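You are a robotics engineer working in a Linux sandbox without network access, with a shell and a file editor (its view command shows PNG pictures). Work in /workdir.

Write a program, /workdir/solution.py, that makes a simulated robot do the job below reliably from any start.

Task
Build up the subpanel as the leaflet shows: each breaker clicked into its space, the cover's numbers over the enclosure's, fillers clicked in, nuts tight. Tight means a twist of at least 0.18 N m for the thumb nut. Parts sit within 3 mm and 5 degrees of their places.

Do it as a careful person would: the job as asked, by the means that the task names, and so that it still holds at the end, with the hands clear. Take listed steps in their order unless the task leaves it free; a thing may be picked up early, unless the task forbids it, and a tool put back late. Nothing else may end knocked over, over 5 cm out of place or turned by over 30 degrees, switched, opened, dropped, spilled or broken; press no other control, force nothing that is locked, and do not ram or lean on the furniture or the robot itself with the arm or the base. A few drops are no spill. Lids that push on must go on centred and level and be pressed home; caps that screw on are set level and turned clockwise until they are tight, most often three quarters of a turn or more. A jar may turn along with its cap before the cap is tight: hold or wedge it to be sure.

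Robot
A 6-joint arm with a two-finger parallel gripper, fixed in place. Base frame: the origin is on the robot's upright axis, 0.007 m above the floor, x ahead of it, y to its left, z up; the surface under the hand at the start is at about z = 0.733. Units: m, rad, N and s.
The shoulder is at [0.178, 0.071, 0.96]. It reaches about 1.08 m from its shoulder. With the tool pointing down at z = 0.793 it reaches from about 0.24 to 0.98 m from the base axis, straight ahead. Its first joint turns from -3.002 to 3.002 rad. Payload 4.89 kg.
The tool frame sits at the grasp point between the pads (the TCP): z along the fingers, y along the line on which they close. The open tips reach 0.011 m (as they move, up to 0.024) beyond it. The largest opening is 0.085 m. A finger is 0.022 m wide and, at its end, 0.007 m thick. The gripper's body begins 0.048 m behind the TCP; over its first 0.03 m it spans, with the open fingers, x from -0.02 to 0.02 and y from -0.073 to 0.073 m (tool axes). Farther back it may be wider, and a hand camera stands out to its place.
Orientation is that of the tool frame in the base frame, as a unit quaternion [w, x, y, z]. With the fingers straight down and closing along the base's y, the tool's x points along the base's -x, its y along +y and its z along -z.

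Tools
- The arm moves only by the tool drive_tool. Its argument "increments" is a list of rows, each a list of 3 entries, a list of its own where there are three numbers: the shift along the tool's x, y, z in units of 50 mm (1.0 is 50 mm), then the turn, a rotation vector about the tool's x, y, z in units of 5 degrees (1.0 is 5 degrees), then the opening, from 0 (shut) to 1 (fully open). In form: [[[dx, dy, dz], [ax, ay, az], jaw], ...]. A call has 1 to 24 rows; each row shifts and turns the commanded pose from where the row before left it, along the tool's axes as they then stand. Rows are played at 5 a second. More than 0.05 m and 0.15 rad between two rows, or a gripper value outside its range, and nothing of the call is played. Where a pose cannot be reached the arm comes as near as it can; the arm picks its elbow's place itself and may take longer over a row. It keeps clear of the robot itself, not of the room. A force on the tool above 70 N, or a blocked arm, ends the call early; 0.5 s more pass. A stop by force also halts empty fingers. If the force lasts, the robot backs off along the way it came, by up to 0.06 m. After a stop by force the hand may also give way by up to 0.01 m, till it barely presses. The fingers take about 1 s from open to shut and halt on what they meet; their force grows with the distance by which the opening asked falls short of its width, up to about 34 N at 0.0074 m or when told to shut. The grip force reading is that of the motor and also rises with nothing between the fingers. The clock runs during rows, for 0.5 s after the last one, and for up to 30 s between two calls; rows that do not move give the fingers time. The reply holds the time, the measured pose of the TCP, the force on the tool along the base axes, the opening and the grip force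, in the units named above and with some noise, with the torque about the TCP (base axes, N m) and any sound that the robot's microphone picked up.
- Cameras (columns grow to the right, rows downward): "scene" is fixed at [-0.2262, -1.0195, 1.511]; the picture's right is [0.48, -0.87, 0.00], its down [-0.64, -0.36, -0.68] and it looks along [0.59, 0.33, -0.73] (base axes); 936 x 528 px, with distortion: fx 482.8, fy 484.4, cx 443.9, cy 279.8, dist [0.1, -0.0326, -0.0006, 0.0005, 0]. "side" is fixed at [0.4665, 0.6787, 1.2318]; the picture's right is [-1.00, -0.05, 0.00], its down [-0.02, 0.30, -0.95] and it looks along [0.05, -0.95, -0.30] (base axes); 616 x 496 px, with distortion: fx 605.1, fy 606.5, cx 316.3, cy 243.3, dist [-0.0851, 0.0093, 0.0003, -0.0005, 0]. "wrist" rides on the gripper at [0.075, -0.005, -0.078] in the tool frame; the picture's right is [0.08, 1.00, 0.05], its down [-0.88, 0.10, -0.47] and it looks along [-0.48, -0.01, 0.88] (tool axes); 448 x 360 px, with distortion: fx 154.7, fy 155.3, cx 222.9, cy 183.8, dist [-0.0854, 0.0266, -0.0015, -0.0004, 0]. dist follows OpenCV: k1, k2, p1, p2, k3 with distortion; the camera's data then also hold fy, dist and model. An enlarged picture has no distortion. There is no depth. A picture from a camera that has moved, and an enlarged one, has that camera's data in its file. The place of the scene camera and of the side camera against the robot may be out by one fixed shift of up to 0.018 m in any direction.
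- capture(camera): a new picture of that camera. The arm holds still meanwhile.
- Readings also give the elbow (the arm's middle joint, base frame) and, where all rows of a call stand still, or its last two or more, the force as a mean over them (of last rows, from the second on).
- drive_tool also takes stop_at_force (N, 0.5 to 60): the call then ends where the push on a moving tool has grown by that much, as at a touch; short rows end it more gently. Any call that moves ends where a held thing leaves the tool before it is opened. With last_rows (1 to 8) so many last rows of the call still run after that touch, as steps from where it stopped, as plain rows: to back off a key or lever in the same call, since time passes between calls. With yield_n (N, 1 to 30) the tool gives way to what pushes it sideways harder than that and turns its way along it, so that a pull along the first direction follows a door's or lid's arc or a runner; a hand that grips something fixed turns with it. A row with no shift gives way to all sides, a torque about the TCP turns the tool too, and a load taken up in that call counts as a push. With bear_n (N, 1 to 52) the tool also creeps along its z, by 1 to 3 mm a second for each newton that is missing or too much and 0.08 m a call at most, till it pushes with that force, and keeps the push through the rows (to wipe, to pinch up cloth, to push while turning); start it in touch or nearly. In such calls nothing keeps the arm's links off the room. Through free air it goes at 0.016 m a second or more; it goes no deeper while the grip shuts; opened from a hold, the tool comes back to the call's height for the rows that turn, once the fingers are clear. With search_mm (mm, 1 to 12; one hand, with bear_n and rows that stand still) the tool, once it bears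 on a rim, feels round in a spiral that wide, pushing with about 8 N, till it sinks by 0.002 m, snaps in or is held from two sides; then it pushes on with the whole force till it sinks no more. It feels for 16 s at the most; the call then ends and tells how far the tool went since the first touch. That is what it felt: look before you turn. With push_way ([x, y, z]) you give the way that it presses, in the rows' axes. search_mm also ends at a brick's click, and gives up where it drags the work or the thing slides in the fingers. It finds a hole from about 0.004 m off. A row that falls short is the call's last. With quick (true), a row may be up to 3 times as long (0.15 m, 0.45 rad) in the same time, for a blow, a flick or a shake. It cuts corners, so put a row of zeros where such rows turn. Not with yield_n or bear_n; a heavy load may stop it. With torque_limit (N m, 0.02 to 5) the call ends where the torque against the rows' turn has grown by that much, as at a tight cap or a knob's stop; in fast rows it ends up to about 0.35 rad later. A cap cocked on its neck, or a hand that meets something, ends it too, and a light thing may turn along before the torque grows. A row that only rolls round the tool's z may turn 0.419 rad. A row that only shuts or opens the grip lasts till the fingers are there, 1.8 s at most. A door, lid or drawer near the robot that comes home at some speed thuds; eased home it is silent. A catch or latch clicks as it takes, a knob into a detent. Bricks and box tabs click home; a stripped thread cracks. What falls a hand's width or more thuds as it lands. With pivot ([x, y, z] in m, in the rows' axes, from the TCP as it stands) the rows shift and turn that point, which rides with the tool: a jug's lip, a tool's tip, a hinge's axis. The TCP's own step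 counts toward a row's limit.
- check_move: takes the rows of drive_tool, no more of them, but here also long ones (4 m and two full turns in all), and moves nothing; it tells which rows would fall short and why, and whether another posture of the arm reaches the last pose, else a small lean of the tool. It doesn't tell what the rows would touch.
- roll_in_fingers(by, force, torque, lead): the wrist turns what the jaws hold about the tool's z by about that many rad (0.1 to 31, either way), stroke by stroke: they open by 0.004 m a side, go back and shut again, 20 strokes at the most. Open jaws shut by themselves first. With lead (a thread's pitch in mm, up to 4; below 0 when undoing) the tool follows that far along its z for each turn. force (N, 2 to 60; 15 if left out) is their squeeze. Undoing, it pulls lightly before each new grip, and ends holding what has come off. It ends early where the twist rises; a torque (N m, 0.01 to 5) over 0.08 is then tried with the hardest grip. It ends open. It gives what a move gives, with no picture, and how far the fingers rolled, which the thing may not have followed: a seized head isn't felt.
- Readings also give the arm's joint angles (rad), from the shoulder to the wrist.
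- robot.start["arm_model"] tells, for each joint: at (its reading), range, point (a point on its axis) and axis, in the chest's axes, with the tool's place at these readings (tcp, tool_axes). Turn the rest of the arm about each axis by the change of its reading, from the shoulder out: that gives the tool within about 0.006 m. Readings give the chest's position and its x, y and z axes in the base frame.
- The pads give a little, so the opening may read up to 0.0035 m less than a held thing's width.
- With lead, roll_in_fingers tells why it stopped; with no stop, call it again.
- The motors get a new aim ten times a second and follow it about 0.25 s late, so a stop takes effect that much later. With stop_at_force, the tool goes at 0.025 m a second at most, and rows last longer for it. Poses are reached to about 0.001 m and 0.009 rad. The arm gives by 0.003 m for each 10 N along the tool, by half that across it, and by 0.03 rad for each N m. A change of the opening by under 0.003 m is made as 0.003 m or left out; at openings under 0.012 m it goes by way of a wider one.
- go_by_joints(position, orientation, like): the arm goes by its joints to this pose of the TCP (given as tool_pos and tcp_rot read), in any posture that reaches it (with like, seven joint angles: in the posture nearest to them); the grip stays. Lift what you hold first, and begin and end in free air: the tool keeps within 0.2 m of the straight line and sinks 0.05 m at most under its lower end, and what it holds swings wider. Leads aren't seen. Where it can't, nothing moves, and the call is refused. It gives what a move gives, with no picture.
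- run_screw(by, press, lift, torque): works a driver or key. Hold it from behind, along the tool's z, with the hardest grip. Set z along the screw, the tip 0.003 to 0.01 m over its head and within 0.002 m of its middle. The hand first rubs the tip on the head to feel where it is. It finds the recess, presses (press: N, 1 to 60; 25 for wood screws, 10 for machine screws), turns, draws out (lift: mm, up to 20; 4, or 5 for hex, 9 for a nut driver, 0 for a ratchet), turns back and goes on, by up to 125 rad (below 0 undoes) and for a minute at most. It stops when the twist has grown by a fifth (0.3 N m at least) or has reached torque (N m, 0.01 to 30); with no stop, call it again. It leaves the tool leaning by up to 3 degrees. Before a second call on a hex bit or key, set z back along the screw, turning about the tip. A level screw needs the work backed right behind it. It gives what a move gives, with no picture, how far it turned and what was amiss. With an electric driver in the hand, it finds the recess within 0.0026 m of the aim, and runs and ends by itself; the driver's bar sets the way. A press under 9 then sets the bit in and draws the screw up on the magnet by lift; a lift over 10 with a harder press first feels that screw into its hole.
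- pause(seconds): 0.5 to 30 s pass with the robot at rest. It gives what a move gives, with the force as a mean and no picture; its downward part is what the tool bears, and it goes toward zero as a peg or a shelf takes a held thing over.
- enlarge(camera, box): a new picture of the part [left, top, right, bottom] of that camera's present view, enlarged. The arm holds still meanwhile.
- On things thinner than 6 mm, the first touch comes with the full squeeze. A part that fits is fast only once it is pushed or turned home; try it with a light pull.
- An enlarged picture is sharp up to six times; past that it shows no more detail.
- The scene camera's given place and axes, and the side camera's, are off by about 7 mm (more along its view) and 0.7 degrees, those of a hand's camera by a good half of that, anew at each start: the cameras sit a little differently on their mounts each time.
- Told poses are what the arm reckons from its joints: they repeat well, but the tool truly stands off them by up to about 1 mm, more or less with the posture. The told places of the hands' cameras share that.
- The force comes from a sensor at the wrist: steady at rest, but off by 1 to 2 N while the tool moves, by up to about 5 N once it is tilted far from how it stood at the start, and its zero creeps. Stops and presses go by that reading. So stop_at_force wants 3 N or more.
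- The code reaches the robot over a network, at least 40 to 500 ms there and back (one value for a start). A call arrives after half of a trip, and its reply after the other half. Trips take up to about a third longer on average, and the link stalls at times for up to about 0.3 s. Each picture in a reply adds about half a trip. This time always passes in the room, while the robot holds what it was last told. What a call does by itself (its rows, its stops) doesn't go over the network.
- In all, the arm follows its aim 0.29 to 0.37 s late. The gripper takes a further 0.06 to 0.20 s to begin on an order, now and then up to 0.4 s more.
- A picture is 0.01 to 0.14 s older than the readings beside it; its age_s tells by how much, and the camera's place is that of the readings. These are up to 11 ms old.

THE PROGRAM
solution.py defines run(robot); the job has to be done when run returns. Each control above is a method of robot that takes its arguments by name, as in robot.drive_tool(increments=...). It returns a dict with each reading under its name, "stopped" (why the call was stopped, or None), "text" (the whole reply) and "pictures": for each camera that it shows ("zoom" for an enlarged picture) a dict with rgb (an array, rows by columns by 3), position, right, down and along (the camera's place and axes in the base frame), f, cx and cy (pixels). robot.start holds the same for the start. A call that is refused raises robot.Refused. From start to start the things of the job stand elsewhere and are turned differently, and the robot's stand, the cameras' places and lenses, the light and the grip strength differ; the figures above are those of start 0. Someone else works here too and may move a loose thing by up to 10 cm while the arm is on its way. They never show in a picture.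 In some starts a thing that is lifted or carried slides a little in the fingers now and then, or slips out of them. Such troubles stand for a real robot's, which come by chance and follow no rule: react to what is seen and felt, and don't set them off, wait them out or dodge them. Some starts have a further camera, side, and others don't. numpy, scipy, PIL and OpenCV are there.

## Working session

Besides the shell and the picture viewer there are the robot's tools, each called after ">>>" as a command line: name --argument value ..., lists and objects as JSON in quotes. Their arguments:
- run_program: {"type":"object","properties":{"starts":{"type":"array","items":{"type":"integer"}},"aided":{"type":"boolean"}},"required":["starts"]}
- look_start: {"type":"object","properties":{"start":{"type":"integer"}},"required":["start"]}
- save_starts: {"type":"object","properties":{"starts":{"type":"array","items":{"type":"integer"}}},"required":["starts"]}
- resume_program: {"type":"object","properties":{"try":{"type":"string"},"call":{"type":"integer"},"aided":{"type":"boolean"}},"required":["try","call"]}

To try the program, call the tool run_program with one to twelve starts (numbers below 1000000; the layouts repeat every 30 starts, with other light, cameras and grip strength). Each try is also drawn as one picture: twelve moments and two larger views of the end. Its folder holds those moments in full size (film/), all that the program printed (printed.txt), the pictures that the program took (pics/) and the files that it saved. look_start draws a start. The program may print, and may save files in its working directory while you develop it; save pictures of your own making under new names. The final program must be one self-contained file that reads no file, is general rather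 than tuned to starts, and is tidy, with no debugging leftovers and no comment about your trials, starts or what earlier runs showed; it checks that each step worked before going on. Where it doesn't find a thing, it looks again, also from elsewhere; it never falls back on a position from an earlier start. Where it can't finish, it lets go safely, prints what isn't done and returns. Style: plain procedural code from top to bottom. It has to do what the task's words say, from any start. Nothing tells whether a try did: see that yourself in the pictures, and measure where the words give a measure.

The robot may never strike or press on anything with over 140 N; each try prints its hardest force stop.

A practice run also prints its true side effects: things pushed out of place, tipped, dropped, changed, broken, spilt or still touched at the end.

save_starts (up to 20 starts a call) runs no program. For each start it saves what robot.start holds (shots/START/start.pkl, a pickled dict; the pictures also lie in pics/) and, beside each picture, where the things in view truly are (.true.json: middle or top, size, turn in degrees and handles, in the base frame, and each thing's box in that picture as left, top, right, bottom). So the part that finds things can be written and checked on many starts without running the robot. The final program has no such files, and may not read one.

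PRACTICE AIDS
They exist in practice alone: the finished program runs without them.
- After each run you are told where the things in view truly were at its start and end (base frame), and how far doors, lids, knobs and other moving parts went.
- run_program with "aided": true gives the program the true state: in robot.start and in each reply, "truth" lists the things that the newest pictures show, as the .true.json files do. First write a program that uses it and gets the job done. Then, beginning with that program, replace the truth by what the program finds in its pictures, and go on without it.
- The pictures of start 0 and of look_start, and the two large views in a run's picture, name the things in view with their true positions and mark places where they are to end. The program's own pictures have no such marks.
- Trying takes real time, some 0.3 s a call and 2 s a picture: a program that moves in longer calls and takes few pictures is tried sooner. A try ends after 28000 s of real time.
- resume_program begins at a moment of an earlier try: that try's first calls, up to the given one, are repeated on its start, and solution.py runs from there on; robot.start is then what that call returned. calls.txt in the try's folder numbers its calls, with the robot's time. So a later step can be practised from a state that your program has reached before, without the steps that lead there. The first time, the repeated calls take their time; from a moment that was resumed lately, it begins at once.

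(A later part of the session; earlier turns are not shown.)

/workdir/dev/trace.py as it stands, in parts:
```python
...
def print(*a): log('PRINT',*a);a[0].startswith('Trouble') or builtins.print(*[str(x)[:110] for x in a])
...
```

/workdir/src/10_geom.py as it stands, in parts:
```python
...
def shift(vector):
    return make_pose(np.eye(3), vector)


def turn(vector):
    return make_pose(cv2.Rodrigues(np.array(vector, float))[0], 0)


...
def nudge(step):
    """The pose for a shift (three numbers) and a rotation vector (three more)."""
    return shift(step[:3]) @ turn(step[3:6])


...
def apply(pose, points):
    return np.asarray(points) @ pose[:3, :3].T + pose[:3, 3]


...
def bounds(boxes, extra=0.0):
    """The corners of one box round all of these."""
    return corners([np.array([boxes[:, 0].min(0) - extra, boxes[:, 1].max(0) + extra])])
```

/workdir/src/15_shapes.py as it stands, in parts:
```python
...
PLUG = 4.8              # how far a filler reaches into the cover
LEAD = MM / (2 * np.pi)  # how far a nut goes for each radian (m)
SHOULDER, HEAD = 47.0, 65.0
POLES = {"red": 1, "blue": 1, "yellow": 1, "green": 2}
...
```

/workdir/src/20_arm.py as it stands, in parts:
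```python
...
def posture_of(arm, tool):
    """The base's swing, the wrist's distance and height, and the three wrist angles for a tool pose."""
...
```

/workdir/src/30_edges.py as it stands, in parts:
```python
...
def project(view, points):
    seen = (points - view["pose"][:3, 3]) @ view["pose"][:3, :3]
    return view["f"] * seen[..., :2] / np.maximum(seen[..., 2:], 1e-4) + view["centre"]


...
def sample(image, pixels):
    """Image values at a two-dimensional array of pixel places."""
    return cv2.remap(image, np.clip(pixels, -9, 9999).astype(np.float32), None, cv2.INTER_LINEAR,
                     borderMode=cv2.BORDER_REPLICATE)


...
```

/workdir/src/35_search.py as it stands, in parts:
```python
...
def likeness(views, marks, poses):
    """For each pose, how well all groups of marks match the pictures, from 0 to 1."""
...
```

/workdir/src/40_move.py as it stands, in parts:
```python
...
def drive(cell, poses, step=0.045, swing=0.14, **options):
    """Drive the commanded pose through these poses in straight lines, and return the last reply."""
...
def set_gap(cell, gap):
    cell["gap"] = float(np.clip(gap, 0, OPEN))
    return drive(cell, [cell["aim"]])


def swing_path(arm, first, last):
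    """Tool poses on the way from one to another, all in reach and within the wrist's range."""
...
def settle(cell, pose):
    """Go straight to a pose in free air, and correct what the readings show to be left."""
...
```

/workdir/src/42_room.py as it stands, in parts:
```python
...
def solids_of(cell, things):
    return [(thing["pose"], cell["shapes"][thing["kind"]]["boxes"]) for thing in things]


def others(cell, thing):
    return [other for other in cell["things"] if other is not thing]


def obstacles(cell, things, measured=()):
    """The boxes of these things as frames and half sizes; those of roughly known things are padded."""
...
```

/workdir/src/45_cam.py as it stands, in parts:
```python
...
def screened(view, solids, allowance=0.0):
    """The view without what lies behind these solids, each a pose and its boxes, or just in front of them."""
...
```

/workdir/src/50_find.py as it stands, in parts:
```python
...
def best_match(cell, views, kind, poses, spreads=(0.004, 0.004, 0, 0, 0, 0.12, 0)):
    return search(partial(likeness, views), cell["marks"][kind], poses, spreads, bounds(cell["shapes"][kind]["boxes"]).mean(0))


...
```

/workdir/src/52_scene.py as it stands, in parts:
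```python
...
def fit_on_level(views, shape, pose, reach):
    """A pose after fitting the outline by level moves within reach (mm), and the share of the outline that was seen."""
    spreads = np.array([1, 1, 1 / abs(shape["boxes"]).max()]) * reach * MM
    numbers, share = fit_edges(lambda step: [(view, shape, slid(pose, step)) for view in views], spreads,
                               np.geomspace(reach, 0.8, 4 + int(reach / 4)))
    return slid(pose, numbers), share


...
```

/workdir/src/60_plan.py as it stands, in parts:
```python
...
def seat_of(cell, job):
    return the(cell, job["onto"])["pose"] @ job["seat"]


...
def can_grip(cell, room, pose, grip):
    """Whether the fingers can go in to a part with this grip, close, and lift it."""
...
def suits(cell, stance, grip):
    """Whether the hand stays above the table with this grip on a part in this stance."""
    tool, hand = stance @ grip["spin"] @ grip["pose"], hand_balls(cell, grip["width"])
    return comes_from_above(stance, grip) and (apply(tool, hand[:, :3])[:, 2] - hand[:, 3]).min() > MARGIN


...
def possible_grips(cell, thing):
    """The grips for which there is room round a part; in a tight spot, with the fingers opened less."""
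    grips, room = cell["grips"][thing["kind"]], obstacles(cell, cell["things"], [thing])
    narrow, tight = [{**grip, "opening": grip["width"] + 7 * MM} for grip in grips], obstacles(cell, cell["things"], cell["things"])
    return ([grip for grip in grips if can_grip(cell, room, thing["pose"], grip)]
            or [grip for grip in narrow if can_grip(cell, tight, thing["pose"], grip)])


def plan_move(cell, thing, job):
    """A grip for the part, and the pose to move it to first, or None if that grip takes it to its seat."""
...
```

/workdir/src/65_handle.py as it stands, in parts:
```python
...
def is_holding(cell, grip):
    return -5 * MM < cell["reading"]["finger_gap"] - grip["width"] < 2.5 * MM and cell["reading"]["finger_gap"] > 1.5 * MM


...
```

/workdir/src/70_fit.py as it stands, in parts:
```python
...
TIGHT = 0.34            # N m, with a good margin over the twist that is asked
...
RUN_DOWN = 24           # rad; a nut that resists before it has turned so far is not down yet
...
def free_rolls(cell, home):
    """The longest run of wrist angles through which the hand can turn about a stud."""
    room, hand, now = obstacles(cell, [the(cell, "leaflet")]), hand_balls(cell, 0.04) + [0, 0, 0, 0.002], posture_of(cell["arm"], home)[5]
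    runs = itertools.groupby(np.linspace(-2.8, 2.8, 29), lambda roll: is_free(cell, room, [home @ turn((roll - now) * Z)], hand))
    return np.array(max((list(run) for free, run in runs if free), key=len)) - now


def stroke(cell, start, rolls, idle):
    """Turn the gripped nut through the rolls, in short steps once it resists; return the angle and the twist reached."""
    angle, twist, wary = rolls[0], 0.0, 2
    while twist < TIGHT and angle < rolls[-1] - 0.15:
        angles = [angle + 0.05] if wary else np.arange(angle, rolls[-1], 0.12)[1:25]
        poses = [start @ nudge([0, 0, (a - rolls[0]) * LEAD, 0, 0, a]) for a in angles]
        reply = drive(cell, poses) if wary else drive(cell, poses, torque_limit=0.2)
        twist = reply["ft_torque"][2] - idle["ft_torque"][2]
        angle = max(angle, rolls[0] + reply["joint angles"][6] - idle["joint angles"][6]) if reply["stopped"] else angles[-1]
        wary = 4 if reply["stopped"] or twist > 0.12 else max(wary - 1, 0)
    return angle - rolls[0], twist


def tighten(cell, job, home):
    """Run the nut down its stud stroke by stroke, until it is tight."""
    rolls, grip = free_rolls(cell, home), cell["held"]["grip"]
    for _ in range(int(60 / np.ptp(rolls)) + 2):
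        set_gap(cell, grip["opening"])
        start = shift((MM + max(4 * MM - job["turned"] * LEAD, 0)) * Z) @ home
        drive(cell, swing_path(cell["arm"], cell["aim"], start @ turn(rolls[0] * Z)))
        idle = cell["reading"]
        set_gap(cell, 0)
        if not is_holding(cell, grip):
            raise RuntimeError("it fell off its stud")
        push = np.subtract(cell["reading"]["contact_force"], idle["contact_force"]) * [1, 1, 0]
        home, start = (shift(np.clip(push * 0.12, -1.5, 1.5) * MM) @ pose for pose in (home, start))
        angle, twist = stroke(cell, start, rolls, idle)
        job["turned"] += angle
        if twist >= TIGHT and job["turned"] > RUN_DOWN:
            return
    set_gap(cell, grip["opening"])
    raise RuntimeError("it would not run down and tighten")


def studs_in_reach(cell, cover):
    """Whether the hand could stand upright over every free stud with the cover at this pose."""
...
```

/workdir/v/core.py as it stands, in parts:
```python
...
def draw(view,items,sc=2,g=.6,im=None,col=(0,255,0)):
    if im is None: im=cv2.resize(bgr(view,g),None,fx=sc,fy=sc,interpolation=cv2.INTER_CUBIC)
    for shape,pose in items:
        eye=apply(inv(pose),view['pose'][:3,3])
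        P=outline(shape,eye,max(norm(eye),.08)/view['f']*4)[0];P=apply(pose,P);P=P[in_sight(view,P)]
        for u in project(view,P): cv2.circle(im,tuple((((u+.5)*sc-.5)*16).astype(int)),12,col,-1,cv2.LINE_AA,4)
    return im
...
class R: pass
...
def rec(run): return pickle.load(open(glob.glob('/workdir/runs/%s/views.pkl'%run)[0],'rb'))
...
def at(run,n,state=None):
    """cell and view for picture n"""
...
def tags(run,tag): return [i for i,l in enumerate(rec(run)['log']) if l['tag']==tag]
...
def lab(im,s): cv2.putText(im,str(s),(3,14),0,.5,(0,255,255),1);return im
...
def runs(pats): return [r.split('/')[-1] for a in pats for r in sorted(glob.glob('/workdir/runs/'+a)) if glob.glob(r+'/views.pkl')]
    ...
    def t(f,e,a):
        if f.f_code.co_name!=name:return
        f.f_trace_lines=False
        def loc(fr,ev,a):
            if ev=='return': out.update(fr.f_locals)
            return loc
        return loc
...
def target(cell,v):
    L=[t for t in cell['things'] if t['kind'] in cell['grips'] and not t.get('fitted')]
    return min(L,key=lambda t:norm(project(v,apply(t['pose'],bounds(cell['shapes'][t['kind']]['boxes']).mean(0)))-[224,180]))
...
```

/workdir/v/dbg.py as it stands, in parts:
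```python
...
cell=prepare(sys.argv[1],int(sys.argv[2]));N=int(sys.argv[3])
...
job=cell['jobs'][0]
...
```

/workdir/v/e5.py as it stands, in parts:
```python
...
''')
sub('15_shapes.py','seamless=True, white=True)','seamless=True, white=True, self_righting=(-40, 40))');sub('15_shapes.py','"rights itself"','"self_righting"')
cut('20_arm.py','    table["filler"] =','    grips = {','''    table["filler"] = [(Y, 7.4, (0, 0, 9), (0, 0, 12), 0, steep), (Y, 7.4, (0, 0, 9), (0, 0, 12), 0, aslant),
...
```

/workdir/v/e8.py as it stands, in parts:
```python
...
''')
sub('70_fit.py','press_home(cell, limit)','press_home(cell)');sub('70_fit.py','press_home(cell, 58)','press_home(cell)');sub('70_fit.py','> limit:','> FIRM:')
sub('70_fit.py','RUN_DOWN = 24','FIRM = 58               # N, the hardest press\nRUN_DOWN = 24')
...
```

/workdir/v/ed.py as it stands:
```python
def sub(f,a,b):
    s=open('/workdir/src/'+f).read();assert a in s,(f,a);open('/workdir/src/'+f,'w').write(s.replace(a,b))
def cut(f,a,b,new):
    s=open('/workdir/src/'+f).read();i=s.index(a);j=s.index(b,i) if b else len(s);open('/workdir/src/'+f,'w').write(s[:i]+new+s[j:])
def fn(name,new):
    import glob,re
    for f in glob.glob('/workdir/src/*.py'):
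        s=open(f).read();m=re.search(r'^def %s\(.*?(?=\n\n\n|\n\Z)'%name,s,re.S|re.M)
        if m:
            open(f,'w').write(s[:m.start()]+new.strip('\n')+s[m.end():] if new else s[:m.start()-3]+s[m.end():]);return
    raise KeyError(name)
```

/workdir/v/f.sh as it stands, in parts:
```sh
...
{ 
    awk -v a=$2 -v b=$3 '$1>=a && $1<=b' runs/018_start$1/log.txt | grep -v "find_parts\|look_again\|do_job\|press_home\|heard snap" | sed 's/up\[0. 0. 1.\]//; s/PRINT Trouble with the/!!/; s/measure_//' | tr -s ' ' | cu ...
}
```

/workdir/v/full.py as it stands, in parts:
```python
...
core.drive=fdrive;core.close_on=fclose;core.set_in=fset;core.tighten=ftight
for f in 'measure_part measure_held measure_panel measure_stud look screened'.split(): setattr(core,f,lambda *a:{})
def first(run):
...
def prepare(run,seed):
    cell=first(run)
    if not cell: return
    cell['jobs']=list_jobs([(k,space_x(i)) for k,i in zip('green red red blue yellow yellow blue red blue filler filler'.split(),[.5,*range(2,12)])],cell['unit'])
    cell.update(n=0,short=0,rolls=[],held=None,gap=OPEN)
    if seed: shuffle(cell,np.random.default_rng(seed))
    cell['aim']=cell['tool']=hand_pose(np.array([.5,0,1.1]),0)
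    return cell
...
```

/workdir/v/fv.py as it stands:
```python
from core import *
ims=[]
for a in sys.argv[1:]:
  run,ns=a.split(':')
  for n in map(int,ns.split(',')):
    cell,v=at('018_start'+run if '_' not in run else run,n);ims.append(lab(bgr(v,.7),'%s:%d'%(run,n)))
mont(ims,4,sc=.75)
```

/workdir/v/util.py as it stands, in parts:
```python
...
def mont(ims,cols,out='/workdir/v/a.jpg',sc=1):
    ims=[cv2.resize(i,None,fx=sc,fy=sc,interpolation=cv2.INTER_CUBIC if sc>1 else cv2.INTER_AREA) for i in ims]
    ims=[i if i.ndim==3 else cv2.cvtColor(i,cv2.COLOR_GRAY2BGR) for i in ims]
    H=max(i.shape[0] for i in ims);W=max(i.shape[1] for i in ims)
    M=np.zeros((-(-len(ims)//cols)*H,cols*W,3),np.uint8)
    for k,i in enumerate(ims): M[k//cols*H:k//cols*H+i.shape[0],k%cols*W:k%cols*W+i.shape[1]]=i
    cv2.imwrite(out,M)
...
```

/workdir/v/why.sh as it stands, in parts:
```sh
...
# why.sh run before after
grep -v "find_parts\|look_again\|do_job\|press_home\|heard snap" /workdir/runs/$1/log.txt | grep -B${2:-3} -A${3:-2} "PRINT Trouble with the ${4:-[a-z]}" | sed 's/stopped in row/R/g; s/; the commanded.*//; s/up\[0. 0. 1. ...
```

```bash
cd /workdir/v; export OMP_NUM_THREADS=1
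python3 - <<'E'
from ed import *
sub('15_shapes.py','LEAD = MM / (2 * np.pi)  # how far a nut goes for each radian (m)\n','')
sub('70_fit.py','poses = [start @ nudge([0, 0, (a - rolls[0]) * LEAD, 0, 0, a]) for a in angles]','poses = [home @ turn(roll * Z) for roll in angles]')
sub('70_fit.py','def stroke(cell, start, rolls, idle)','def stroke(cell, home, rolls, idle)')
fn('tighten','''
def tighten(cell, job, home):
    """Run the nut down its stud stroke by stroke, until it is tight; the fingertips stay just clear of the cover."""
    grip = cell["held"]["grip"]
    home = shift((seat_of(cell, job) @ grip["pose"] - home)[2, 3] * Z + MM * Z) @ home
    rolls = free_rolls(cell, home)
    for _ in range(int(60 / np.ptp(rolls)) + 2):
        set_gap(cell, grip["opening"])
        drive(cell, swing_path(cell["arm"], cell["aim"], home @ turn(rolls[0] * Z)))
        idle = settle(cell, cell["aim"])
        set_gap(cell, 0)
        if not is_holding(cell, grip):
            raise RuntimeError("it fell off its stud")
        push = np.subtract(cell["reading"]["contact_force"], idle["contact_force"]) * [1, 1, 0]
        home = shift(np.clip(push * 0.12, -1.5, 1.5) * MM) @ home
        angle, twist = stroke(cell, home, rolls, idle)
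        job["turned"] += angle
        if twist >= TIGHT and job["turned"] > RUN_DOWN:
            return
    set_gap(cell, grip["opening"])
    raise RuntimeError("it would not run down and tighten")
''')
E
i=0; for a in "019_start20 4 7" "019_start4 1 12" "018_start10 4 8" "018_start12 3 16" "018_start13 2 9" "018_start16 1 9"; do echo "-- $a"; python3 dbg.py $a | awk 'NR<=6 || /\[.<module/'; cp a.jpg m$i.jpg; i=$((i+1)); done; python3 mont.py a.jpg 3 .6 m[0-5].jpg
```

```text
-- 019_start20 4 7
finals 14 E [ 869. -300.] h-74 up[0. 0. 1.] r0.863 L [1080. -261.] h-92 up[0.   0.84 0.49] r1.053
[ 937. -640.] h-2 up[0. 0. 1.] r1.086 0
no way to grip it was found ['<module>', 'do_job', 'fetch', 'approach']
-- 019_start4 1 12
finals 10 E [585. 103.] h-58 up[0. 0. 1.] r0.535 L [780. 269.] h-62 up[-0.    0.86  0.49] r0.769
[334. 155.] h-103 up[1. 0. 0.] r0.314 25
[245. 442.] h-24 up[1. 0. 0.] r0.479 52
 put [327. 162.] h-60 up[0. 0. 1.] r0.313 w42 [-0.71  0.   -0.71]
 put [328. 162.] h-60 up[0. 0. 1.] r0.313 w25 [ 0.   -0.26 -0.97]
 put [328. 162.] h-60 up[0. 0. 1.] r0.313 w25 [ 0.   -0.26 -0.97]
it would not stay upright ['<module>', 'do_job', 'fetch']
-- 018_start10 4 8
finals 8 E [ 909. -141.] h67 up[0. 0. 1.] r0.860 L [1078. -102.] h-90 up[0.   0.88 0.51] r1.023
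[1011.   78.] h-172 up[-1.  0.  0.] r0.954 0
no way to grip it was found ['<module>', 'do_job', 'fetch', 'approach']
-- 018_start12 3 16
finals 10 E [ 651. -256.] h-98 up[0. 0. 1.] r0.644 L [ 841. -398.] h-104 up[-0.    0.9   0.52] r0.876
[ 480. -169.] h-151 up[1. 0. 0.] r0.453 30
 put [ 547. -150.] h0 up[1. 0. 0.] r0.509 w78 [-1.  0. -0.]
 put [ 539. -150.] h0 up[1. 0. 0.] r0.502 w78 [-1.  0. -0.]
 put [ 547. -150.] h0 up[1. 0. 0.] r0.509 w78 [-1.  0. -0.]
 put [ 539. -150.] h0 up[1. 0. 0.] r0.502 w78 [-1.  0. -0.]
it would not stay upright ['<module>', 'do_job', 'fetch']
-- 018_start13 2 9
finals 10 E [814.  31.] h-86 up[0. 0. 1.] r0.754 L [1043.  103.] h-86 up[-0.    0.9   0.52] r0.988
[1035.  503.] h-6 up[1. 0. 0.] r1.097 0
no way to grip it was found ['<module>', 'do_job', 'fetch', 'approach']
-- 018_start16 1 9
finals 10 E [ 742. -248.] h-109 up[0. 0. 1.] r0.726 L [ 993. -210.] h-102 up[-0.    0.84  0.49] r0.956
[ 910. -223.] h-255 up[-1.  0.  0.] r0.879 0
no way to grip it was found ['<module>', 'do_job', 'fetch', 'approach']
```

View /workdir/v/a.jpg

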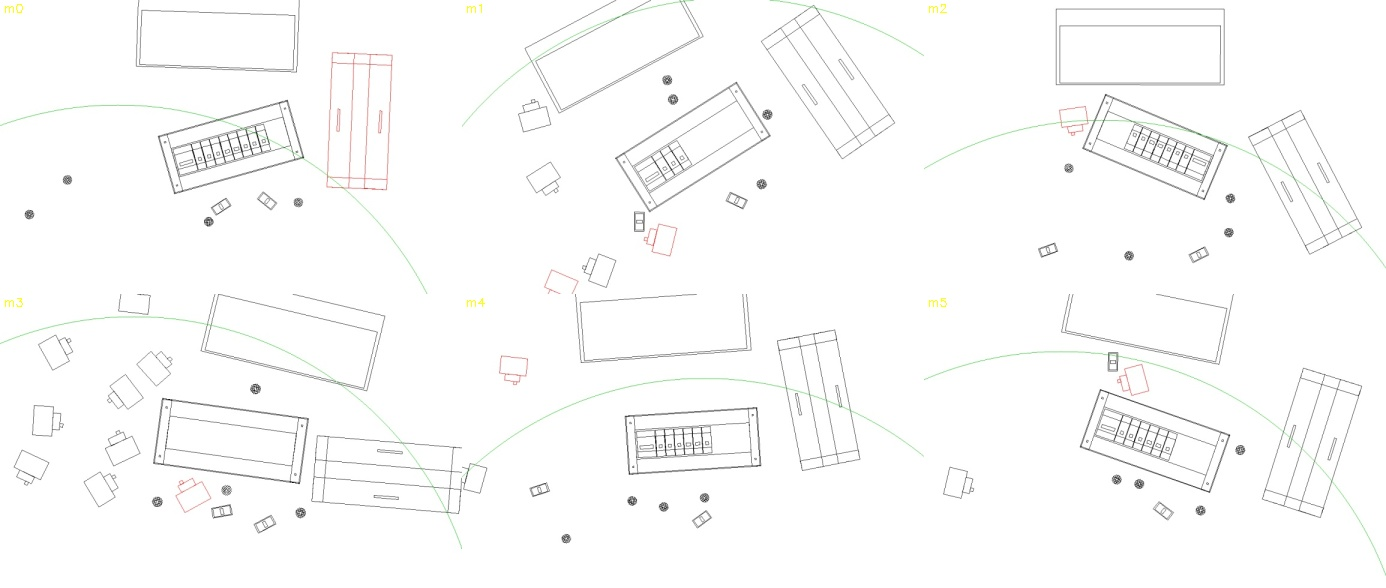

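```bash
cd /workdir/v; export OMP_NUM_THREADS=1; python3 - <<'E'
from full import *
cell=prepare('018_start12',3);job=cell['jobs'][0];t=the(cell,'green')
t['pose']=plan_move(cell,t,job)[1]
G=possible_grips(cell,t);up=cell['stances']['green'][0]
print([('w%.0f'%(g['width']*1e3),g['pose'][:3,2].round(2).tolist(),g['opening']) for g in G if suits(cell,up,g)],len(G),cell['unit'])
room=obstacles(cell,others(cell,t))
for g in cell['grips']['green']:
    if suits(cell,up,g) and can_grip(cell,room,t['pose'],g):
        print('w%.0f'%(g['width']*1e3),g['pose'][:3,2],can_grip(cell,obstacles(cell,[t],[t]),t['pose'],g))
print([('w%.0f'%(g['width']*1e3),g['pose'][:3,2].round(2).tolist(),posture_of(cell['arm'],t['pose']@g['pose'])) for g in cell['grips']['green'] if suits(cell,up,g) and can_grip(cell,room,shift([.01,0,0])@t['pose'],g)])
E
```

```text
[] 28 0.0010830441243370448
[('w78', [-0.87, 0.0, -0.5], array([-0.8 ,  0.25, -0.01,  0.38,  0.37, -0.72])), ('w78', [-0.87, 0.0, -0.5], array([-0.8 ,  0.24, -0.  ,  0.38,  0.37, -0.73]))]
```

```bash
cd /workdir; grep -n "do_job.*nut" runs/019_start3/log.txt | head -3; awk '/do_job.*filler left 4/{f=1} f' runs/019_start3/log.txt | grep -v "find_parts\|do_job\|measure_held\|locate" | sed 's/stopped in row/R/g; s/; the commanded.*//; s/up\[0. 0. 1.\]//; s/PRINT Trouble with the/!!/; s/measure_//; s/ c[0-9]* / /' | tr -s ' ' | cut -c1-110 | head -90
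```

```text
251: 2362 do_job v266 c1125 nut left 4 ==========
271: 2772 do_job v299 c1284 nut left 3 ==========
280: 3008 do_job v303 c1366 nut left 2 ==========
 2351 close_on v266 nut [656. -73. 739.9] h-93.9 w23 z[ 0. 0. -1.] gap 23.1
 2362 FORCED DROP nut [-92.3 55.9]
 2362 !! nut: forced drop
 2416 panel v278 cover sh 0.88 [806.3 -18.2 798.3] h-262.1 
 2450 fit_freely v286 nut 19 [ 774.3 -154.2 809.9] [55.2 53.5 53.2 54.5]
 2487 fit_freely v294 nut 8 [ 775.2 -149.4 805.7] [50.9 51.5 55.2 50.9]
 2487 as_it_lies v294 nut True [-125.7 49.3 74.3] h-141.3 up[-0. 0. -1.]
 2509 close_on v294 nut [ 774.8 -149.4 814.2] h-43.4 up[-0. 0. -1.] w23 z[0. 0. 1.] gap 23.1
 2521 touch_down v294 0.4 [0.8 1.1 1. ]
 2526 put_down v294 [ 714.9 -149.5 753.4] h-180.0 up[-0. 0. -1.]
 2529 panel v295 cover sh 0.93 [806.1 -18.4 798.3] h-262.1 
 2547 close_on v296 nut [829. 213.5 739.9] h-90.5 w23 z[ 0. 0. -1.] gap 23.1
 2553 panel v298 cover sh 0.96 [806.6 -18.5 798.3] h-262.0 
 2553 stud v298 0.76 [ 1.1 -0.4 0. ] [ 0. 0. -0.]
 2564 touch_down v298 5.4 [0.4 0.2 1.1]
 2763 tighten v298 turned 37.1 twist 0.36
 2772 panel v299 cover sh 0.94 [806.2 -18.4 798.3] h-262.1 
 2792 close_on v300 nut [649.5 401.3 739.9] h-64.4 w23 z[ 0. 0. -1.] gap 23.7
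 2799 panel v302 cover sh 0.90 [806.6 -18.2 798.3] h-261.9 
 2799 stud v302 0.89 [0.2 1.1 0. ] [ 0. 0. -0.]
 2808 touch_down v302 8.7 [0.3 0.5 2.4]
 3000 tighten v302 turned 37.1 twist 0.35
 3008 panel v303 cover sh 0.95 [807.1 -18.3 798.3] h-262.4 
 3027 close_on v304 nut [534.1 382.2 739.9] h-112.1 w23 z[ 0. 0. -1.] gap 23.7
 3032 call 1377 heard thud stopped None
 3034 FORCED DROP nut [199.7 -14.8]
 3034 !! nut: forced drop
 3087 panel v316 cover sh 0.91 [807.4 -18.6 798.3] h-262.5 
 3107 close_on v317 nut [ 716.5 -149.8 739.9] h-140.3 w23 z[ 0. 0. -1.] gap 22.8
 3116 panel v319 cover sh 0.90 [807.2 -17.5 798.3] h-262.5 
 3116 stud v319 0.90 [-0.1 1. 0. ] [0. 0. 0.]
 3127 touch_down v319 2.9 [0.9 0.5 2.4]
 3195 tighten v319 turned 11.0 twist 0.00
 3195 !! nut: it fell off its stud
 3245 panel v331 cover sh 0.96 [807.8 -18.5 798.3] h-262.5 
 3273 fit_freely v339 nut 19 [799.8 181.5 745.9] [73.7 52.7 46.2 72.7]
 3314 fit_freely v347 nut 8 [794.8 181.1 749.1] [68.1 37.9 38.6 68.6]
 3314 as_it_lies v347 nut False [200.1 -13. 0.3] h-21.3 up[-0. -0. 1.]
 3314 fit_freely v347 nut 19 [839.8 141.5 809.9] [48.5 54.5 49.5 48.6]
 3357 fit_freely v355 nut 8 [841.6 145.2 809.8] [58.4 57.3 58.5 57.1]
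 3357 as_it_lies v355 nut True [158.2 -55.1 78.4] h-127.2 up[-0. 0. -1.]
 3378 close_on v355 nut [841.7 145.5 818.3] h-29.7 up[-0. 0. -1.] w23 z[0. 0. 1.] gap 23.1
 3386 put_down v355 [841.8 205.4 753.4] h-240.0 up[-0. 0. -1.]
 3386 !! nut: the hand did not arrive (None)
 3390 put_down v355 [841.8 205.4 753.4] h-240.0 up[-0. 0. -1.]
 3390 PRINT Trouble putting the nut back: the hand did not arrive (None)
 3396 call 1535 heard None stopped R 1: the held thing left the tool
 3446 panel v367 cover sh 0.65 [820.6 42.2 798.3] h-261.1 
 3481 fit_freely v375 nut 19 [844.6 202.2 825.9] [60.9 47.1 51.3 60.2]
 3523 fit_freely v383 nut 8 [847.1 208.6 826.3] [60.2 62.2 62.4 61.1]
 3523 as_it_lies v383 nut True [159.2 -51.2 93. ] h-11.6 up[-0.1 -0. -1. ]
 3523 fit_freely v383 nut 19 [812.6 42.2 841.9] [16.3 17.1 17.5 16.7]
 3523 fit_freely v383 nut 19 [732.6 194.2 825.9] [24.2 20.2 20.5 24.8]
 3523 fit_freely v383 nut 19 [1020.6 -77.8 777.9] [0. 0. 0. 0.]
 3523 fit_freely v383 nut 19 [988.6 122.2 817.9] [0. 0. 0. 0.]
 3568 close_on v383 nut [846.7 207.4 832.9] h87.3 up[-0.1 -0. -1. ] w23 z[0.7 0. 0.7] gap 23.1
 3570 call 1602 heard None stopped R 5: the held thing left the tool
 3572 put_down v383 [752.6 364.9 751. ] h-60.0 up[-1. 0. 0.]
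 3572 !! nut: the hand did not arrive (R 5: the held thing left the tool
 3619 panel v395 cover sh 0.67 [816.9 48.4 798.3] h-259.2 
 3648 fit_freely v403 nut 19 [840.9 216.4 825.9] [57.2 49.9 49.6 57.1]
 3686 fit_freely v411 nut 8 [845.4 215.5 827.5] [60.9 62.1 60.3 59.3]
 3686 as_it_lies v411 nut True [157.6 -58.8 93.2] h-49.0 up[-0.1 0. -1. ]
 3686 fit_freely v411 nut 19 [808.9 48.4 849.9] [17.2 16.3 17.3 17. ]
 3686 fit_freely v411 nut 19 [736.9 200.4 825.9] [14.7 11.5 11.8 14.5]
 3686 fit_freely v411 nut 19 [1016.9 -71.6 785.9] [0. 0. 0. 0.]
 3686 fit_freely v411 nut 19 [992.9 120.4 817.9] [0. 0. 0. 0.]
 3730 close_on v411 nut [845.1 214.3 833. ] h51.9 up[-0.1 0. -1. ] w23 z[0. 0. 1.] gap 22.8
 3734 put_down v411 [845.4 274.6 753.4] h-240.0 up[-0. 0. -1.]
 3734 !! nut: the hand did not arrive (None)
 3739 put_down v411 [845.4 274.6 753.4] h-240.0 up[-0. 0. -1.]
 3739 PRINT Trouble putting the nut back: the hand did not arrive (None)
 3790 panel v423 cover sh 0.65 [860.7 108.9 798.3] h-249.0 
 3826 fit_freely v431 nut 19 [844.7 276.9 825.9] [43.8 51.2 50.1 45.1]
 3866 fit_freely v439 nut 8 [852.5 277.7 825.4] [55.9 59.1 59.3 56.5]
 3866 as_it_lies v439 nut True [159.2 -50.3 95.9] h-44.9 up[-0.1 0. -1. ]
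 3866 fit_freely v439 nut 19 [740.7 236.9 833.9] [14.6 12. 12.3 14.9]
 3866 fit_freely v439 nut 19 [852.7 100.9 841.9] [13.3 13.6 15.1 13.8]
 3866 fit_freely v439 nut 19 [1028.7 -75.1 777.9] [0. 0. 0. 0.]
 3866 fit_freely v439 nut 19 [948.7 -11.1 849.9] [1.6 1.3 1. 1.2]
 3908 close_on v439 nut [850.5 275.5 835.8] h66.1 up[-0.1 0. -1. ] w23 z[0. 0. 1.] gap 23.1
 3914 put_down v439 [790.7 306. 753.4] h-210.0 up[-0. 0. -1.]
 3914 !! nut: the hand did not arrive (None)
 3918 put_down v439 [790.7 306. 753.4] h-210.0 up[-0. 0. -1.]
 3918 PRINT Trouble putting the nut back: the hand did not arrive (None)
 3967 panel v451 cover sh 0.31 [863.6 108.9 798.3] h-249.5 
 3967 !! nut: the cover is not where it was seen before
 3974 PRINT Not done: ['nut', 'nut']
```

```bash
cd /workdir; awk '$1>=3090 && $1<=3130' runs/019_start3/log.txt | grep "locate\|held" | cut -c1-150; awk '$2>=3120 && $2<=3196' runs/019_start3/moves.txt | tr -s ' '| cut -c1-120; cd v; export OMP_NUM_THREADS=1; python3 fv.py 019_start3:288,289,292,317,318,349,350,353
```

```text
 3092 locate v317 c1408 nut 0.018 sh 0.71 sc 0.90 [0.8 2.4 0. ] [  0.    0.  -34.8]
 3116 measure_held v318 c1419 sh 0.77 [-0.1  0.5  3. ] [0. 0. 0.] tilted 0.82 [-0.1  2.8  0. ]
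1422 3121 set_in [842.1 146.1 851.1] F [0.6 0.2 1.9] T [-7. 9. 1.] gap 22.8 
1423 3122 settle [842. 146.1 851.1] F [0.9 0.1 1.4] T [-5. 15. 0.] gap 22.8 
1424 3123 settle [841.4 145.3 851.9] F [0.6 0.5 1.9] T [-11. 10. -2.] gap 22.8 
1425 3127 touch_down [841.4 145.1 834.6] F [0.9 0.5 2.4] T [-5. 23. 1.] gap 22.8 stopped in row 15: the force on the too
1426 3129 set_gap [841.4 145.1 834.6] F [1.1 0.1 1.8] T [-9. 16. 0.] gap 39.6 
1427 3134 tighten [841.9 144.8 836.2] F [ 1. -0.4 2.2] T [ 3. 15. -2.] gap 39.6 
1428 3136 set_gap [842. 145.2 836.2] F [1.6 1.8 2.1] T [ 4. 13. 1.] gap 22.8 
1429 3137 stroke [842. 145.2 836.2] F [0.9 0.8 1.5] T [-5. 10. 0.] gap 22.8 
1430 3138 stroke [842. 145.3 836.2] F [1.1 0.5 1.4] T [-8. 18. 2.] gap 22.8 
1431 3145 stroke [842.1 145.2 835.8] F [1. 0.1 1.8] T [-5. 18. -1.] gap 22.8 
1432 3151 stroke [842. 145. 835.6] F [ 0.6 -0.3 -0.9] T [-2. 12. -1.] gap 22.8 
1433 3154 set_gap [842. 145.2 836.1] F [1.2 0. 1.8] T [-3. 19. 2.] gap 39.6 
1434 3160 tighten [841.8 145.2 836.3] F [ 1.1 -0.1 2.1] T [-2. 16. -1.] gap 39.6 
1435 3164 tighten [841.9 145.2 835.9] F [ 1.2 -0.4 1.5] T [ 1. 19. 1.] gap 39.6 
1436 3166 set_gap [841.9 145.3 836.1] F [ 1.2 -0.1 2.5] T [ 0. 16. 1.] gap 23.7 
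1437 3167 stroke [841.9 145.3 836.1] F [ 1.5 -0.1 2.2] T [-3. 17. 3.] gap 23.7 
1438 3168 stroke [841.9 145.3 836.1] F [1. 0.1 1.7] T [-6. 14. 3.] gap 23.7 
1439 3174 stroke [842.3 145.2 835.7] F [1.1 0.1 1.7] T [-7. 16. 3.] gap 23.7 
1440 3180 stroke [841.9 145.1 835.6] F [ 0.8 0.1 -0.4] T [-8. 12. 1.] gap 23.7 
1441 3183 set_gap [841.9 145.1 836.5] F [1.2 0.1 1.7] T [-4. 18. 0.] gap 39.6 
1442 3189 tighten [841.7 145.1 836.6] F [ 0.9 -0.2 1.8] T [-1. 12. -1.] gap 39.9 
1443 3193 tighten [841.7 145.3 836.5] F [0.8 0.3 1.5] T [-9. 13. 0.] gap 39.9 
1444 3195 set_gap [841.7 145.3 838.6] F [-0.1 0. 5.5] T [-4. 16. -1.] gap 12.3 
```

View /workdir/v/a.jpg

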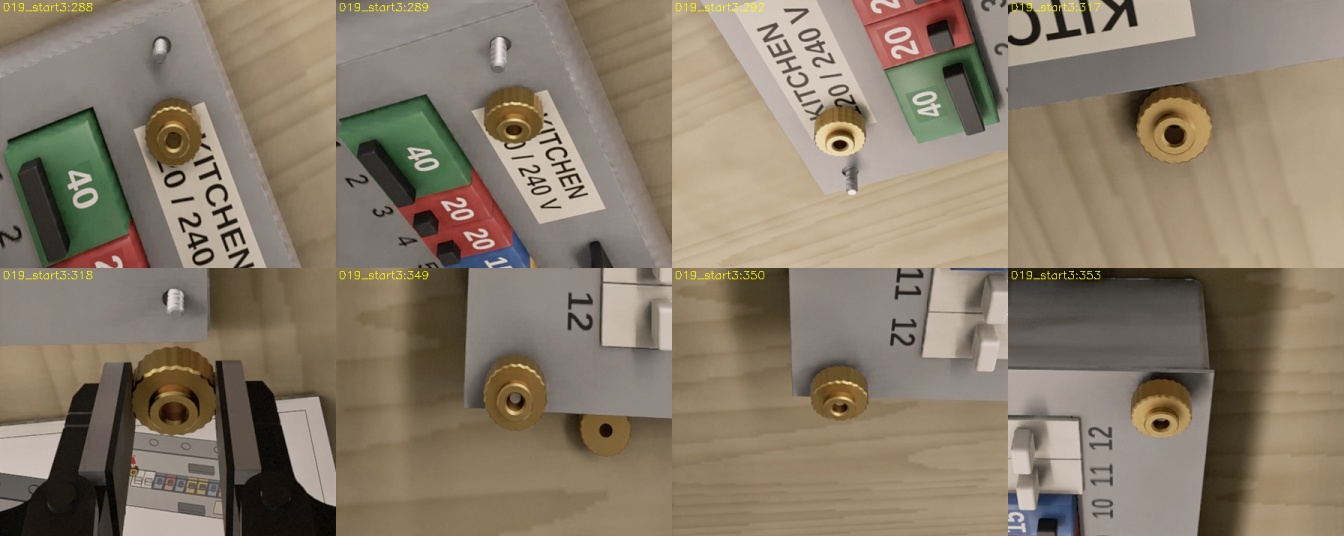

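```bash
cd /workdir/v; export OMP_NUM_THREADS=1; cat > nu2.py <<'E'
from core import *
import core
def both(cell,v,t):
    sh=cell['shapes']['nut'];vs=[screened(v,solids_of(cell,others(cell,t)))];o=[]
    mid=apply(t['pose'],bounds(sh['boxes']).mean(0));mid[2]=cell['table']
    for st in (cell['stances']['nut'][0],cell['stances']['nut'][-1]):
        p=best_match(cell,vs,'nut',(shift(mid)@st)[None])[0];p,s=fit_on_level(vs,sh,p,9);o.append((s,p))
    return o
ims=[];out=[]
for run in runs(['018*','019*']):
    L=rec(run)['log']
    for n in [i for i,l in enumerate(L) if l['tag']=='locate' and l['state']['jobs'][0]['kind']=='nut'][:5 if run=='019_start3' else 3]:
        cell,v=at(run,n);t=target(cell,v)
        if t['kind']!='nut': continue
        o=both(cell,v,t);out.append('%s:%d %.0f/%.0f'%(run[9:],n,o[0][0]*100,o[1][0]*100))
        if (run,n)==('019_start3',317) or len(ims)<6:
            for s,p in o:
                im=draw(v,[(cell['shapes']['nut'],p)],2,1);c=(project(v,apply(p,[0,0,.007]))*2).astype(int);ims.append(im[max(c[1]-150,0):c[1]+150,max(c[0]-150,0):c[0]+150])
print(*out,sep='; ');mont(ims,4,sc=.9)
E
python3 nu2.py
```

```text
10:110 63/29; 10:114 69/27; 10:119 62/30; 12:189 63/31; 12:190 76/23; 12:191 71/30; 14:118 58/29; 14:119 59/26; 14:123 64/26; 15:160 74/28; 16:89 76/33; 16:90 89/43; 16:91 70/25; 17:264 69/26; 17:268 75/31; 17:269 72/37; 19:115 79/32; 19:116 70/30; 19:117 80/33; 20:130 88/32; 20:135 81/31; 20:167 80/26; 24:81 73/33; 24:85 60/31; 24:89 72/34; 26:82 78/24; 26:86 88/37; 26:90 83/34; 28:144 79/29; 28:148 76/44; 28:152 66/27; 3:266 87/40; 3:296 77/31; 3:300 82/32; 3:304 79/36; 3:317 69/69
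```

View /workdir/v/a.jpg

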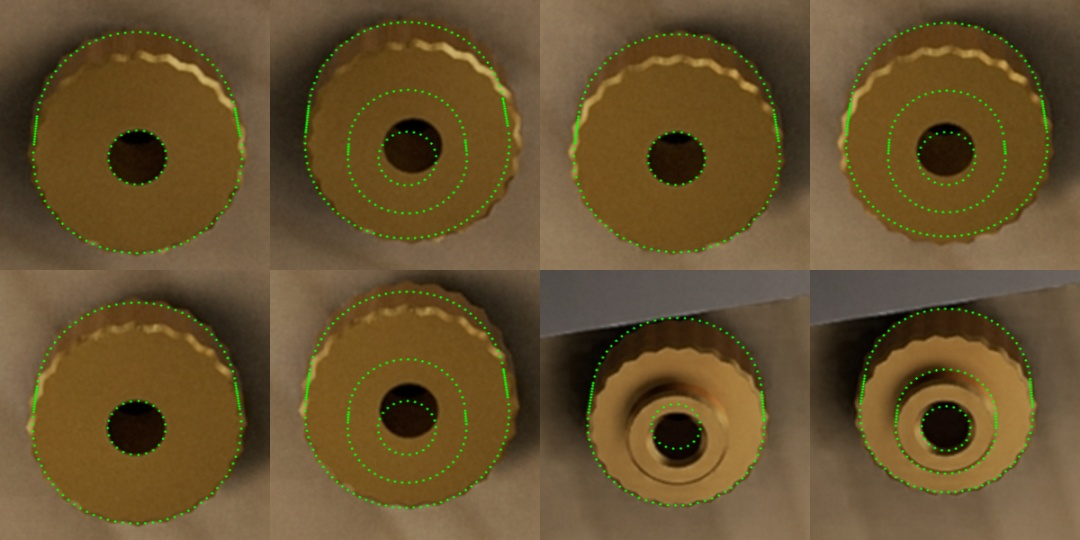

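```bash
cd /workdir; ls -la --time-style=full-iso runs/019_start27/pics | tail -3; ls runs/019_start27/pics | wc -l; sed -n '118,135p' runs/019_start27/calls.txt | paste -sd' '; tail -3 runs/019_start27/moves.txt | tr -s ' '; show(){ grep -v "find_parts\|do_job\|measure_held\|locate\|press_home\|snap\|measure_panel" | sed 's/stopped in row/R/g; s/; the commanded.*//; s/up\[0. 0. 1.\]//; s/PRINT Trouble with the/!!/; s/measure_//; s/ c[0-9]* / /' | tr -s ' ' | cut -c1-110; }; echo == 4;  awk '/do_job.*filler left 5/{f=1} f' runs/019_start4/log.txt | show | head -24; echo == 29; grep "Trouble\|FORCED" runs/019_start29/log.txt | show
```

```text
-rw-r--r-- 1 agent agent 193717 1970-01-01 00:00:00.000000000 +0000 157_zoom.png
-rw-r--r-- 1 agent agent    201 1970-01-01 00:00:00.000000000 +0000 159_zoom.json
-rw-r--r-- 1 agent agent 195828 1970-01-01 00:00:00.000000000 +0000 159_zoom.png
112
118 256.7 s enlarge 119 268.5 s drive_tool 120 270.3 s drive_tool 121 270.4 s enlarge 122 273.3 s drive_tool 123 273.4 s enlarge 124 275.4 s drive_tool 125 275.5 s enlarge 126 279.6 s drive_tool 127 279.7 s enlarge 128 281.5 s drive_tool 129 281.6 s enlarge 130 285.0 s drive_tool 131 285.1 s enlarge 132 287.1 s drive_tool 133 287.2 s enlarge 134 289.2 s drive_tool 135 289.3 s enlarge
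130 285 travel [913.2 16.2 947.8] F [-0.1 -1.1 0.6] T [18. -2. 0.] gap 85.3 
132 287 travel [911.7 -3.8 928. ] F [-1.9 1.1 -0.9] T [ -7. -28. -12.] gap 85.3 
134 289 travel [ 889.5 -232.8 928.7] F [-1. 0.9 -0.4] T [-10. -16. -7.] gap 85.3 
== 4
 2050 close_on v277 filler [712.2 213.2 733.8] h-141.5 w8 z[ 0. 0. -1.] gap 8.5
 2056 FORCED DROP filler [136.5 11.5]
 2056 !! filler: forced drop
 2133 fit_freely v297 filler 19 [735. 480.7 851.8] [15. 9.8 9.8 14.7]
 2133 fit_freely v297 filler 19 [839. 296.7 859.8] [11.2 11.6 11.4 10.2]
 2133 fit_freely v297 filler 19 [791. 320.7 859.8] [19.8 9.4 9.4 19.8]
 2133 fit_freely v297 filler 19 [895. 184.7 851.8] [14. 12. 12.8 14.8]
 2133 !! filler: it was not found
 2219 fit_freely v317 filler 19 [661.8 41.9 795.8] [32.2 31.2 31.6 31.9]
 2248 fit_freely v325 filler 8 [666.2 53.4 779.7] [9.6 0.2 0.2 9.8]
 2248 fit_freely v325 filler 19 [733.8 473.9 851.8] [13.6 13.2 14.1 13.7]
 2248 fit_freely v325 filler 19 [789.8 329.9 851.8] [25. 14.8 15.2 25.3]
 2286 fit_freely v333 filler 8 [802.9 320. 853. ] [6.1 3.2 3.1 6. ]
 2286 fit_freely v333 filler 19 [757.8 385.9 827.8] [17.7 8.7 8.6 17.2]
 2286 !! filler: it was not found
 2375 fit_freely v353 filler 19 [726.9 481. 859.8] [18.9 20. 20. 18.9]
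 2375 fit_freely v353 filler 19 [830.9 297. 859.8] [14.9 13.6 13.2 14.9]
 2375 fit_freely v353 filler 19 [886.9 193. 859.8] [ 7.7 9.8 10.4 8.1]
 2375 fit_freely v353 filler 19 [670.9 49. 795.8] [33.7 25.4 25.4 33.3]
 2416 fit_freely v361 filler 8 [657.4 61.8 801.6] [14.7 12.7 12.9 14.8]
 2416 !! filler: it was not found
 2486 fit_freely v381 filler 19 [734. 473.8 843.8] [20.9 17.8 17.5 20.2]
 2486 fit_freely v381 filler 19 [662. 41.8 795.8] [30.9 24. 22.4 31.3]
 2522 fit_freely v389 filler 8 [658. 59. 791.1] [20.8 20.1 19.9 20.2]
== 29
 64 !! survey: it is not clear which way round the enclosure lies
 143 !! survey: it is not clear which way round the enclosure lies
 616 FORCED DROP blue [-78.6 15.5]
 616 !! blue: forced drop
 748 !! blue: there is no clear way for the hand
 752 PRINT Trouble putting the blue back: there is no clear way for the hand
 940 !! blue: there is no clear way for the hand
 944 PRINT Trouble putting the blue back: there is no clear way for the hand
 1077 !! blue: there is no clear way for the hand
 1080 PRINT Trouble putting the blue back: there is no clear way for the hand
 1279 !! blue: there is no clear way for the hand
 1283 PRINT Trouble putting the blue back: there is no clear way for the hand
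 1416 !! blue: there is no clear way for the hand
 1419 PRINT Trouble putting the blue back: there is no clear way for the hand
 1720 FORCED DROP yellow [-137.8 3.7]
 1720 !! yellow: forced drop
 1875 !! yellow: the fingers missed it
 2232 FORCED DROP yellow [-44. -34.1]
 2232 !! yellow: forced drop
 2399 !! yellow: the fingers missed it
 2509 !! yellow: it is not where it was seen before
 2711 !! yellow: the fingers missed it
 2823 !! yellow: it is not where it was seen before
 2985 !! yellow: the fingers missed it
 3095 !! yellow: it is not where it was seen before
```

```bash
cd /workdir/v; export OMP_NUM_THREADS=1
cat > wr.py <<'E'
from core import *
import core
ims=[];D={}
for run in runs(['017*','018*','019*']):
    N=tags(run,'read_leaflet')
    if not N: continue
    n=N[0];V=[at(run,k,n) for k in range(n-8,n)];cell=V[0][0];views=[v for _,v in V];E=the(cell,'enclosure')['pose']
    xs,ys=np.meshgrid(np.arange(-160,161,.75),np.arange(70,-70.1,-.75));P=apply(E,np.dstack([xs,ys,0*xs+17])*cell['unit'])
    S=np.array([sample(v['colours'],project(v,P)) for v in views]);M=np.median(S,0)
    k,t=likeness(views,cell['marks']['stabs'],np.array([E,E@turn(np.pi*Z)]))
    ims.append(lab(np.ascontiguousarray((255*M[...,::-1]**.6).astype(np.uint8)),'%s %.2f %.2f'%(run[9:],k,t)))
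mont(ims,4,sc=.8)
E
python3 wr.py
```

```text
(no output)
```

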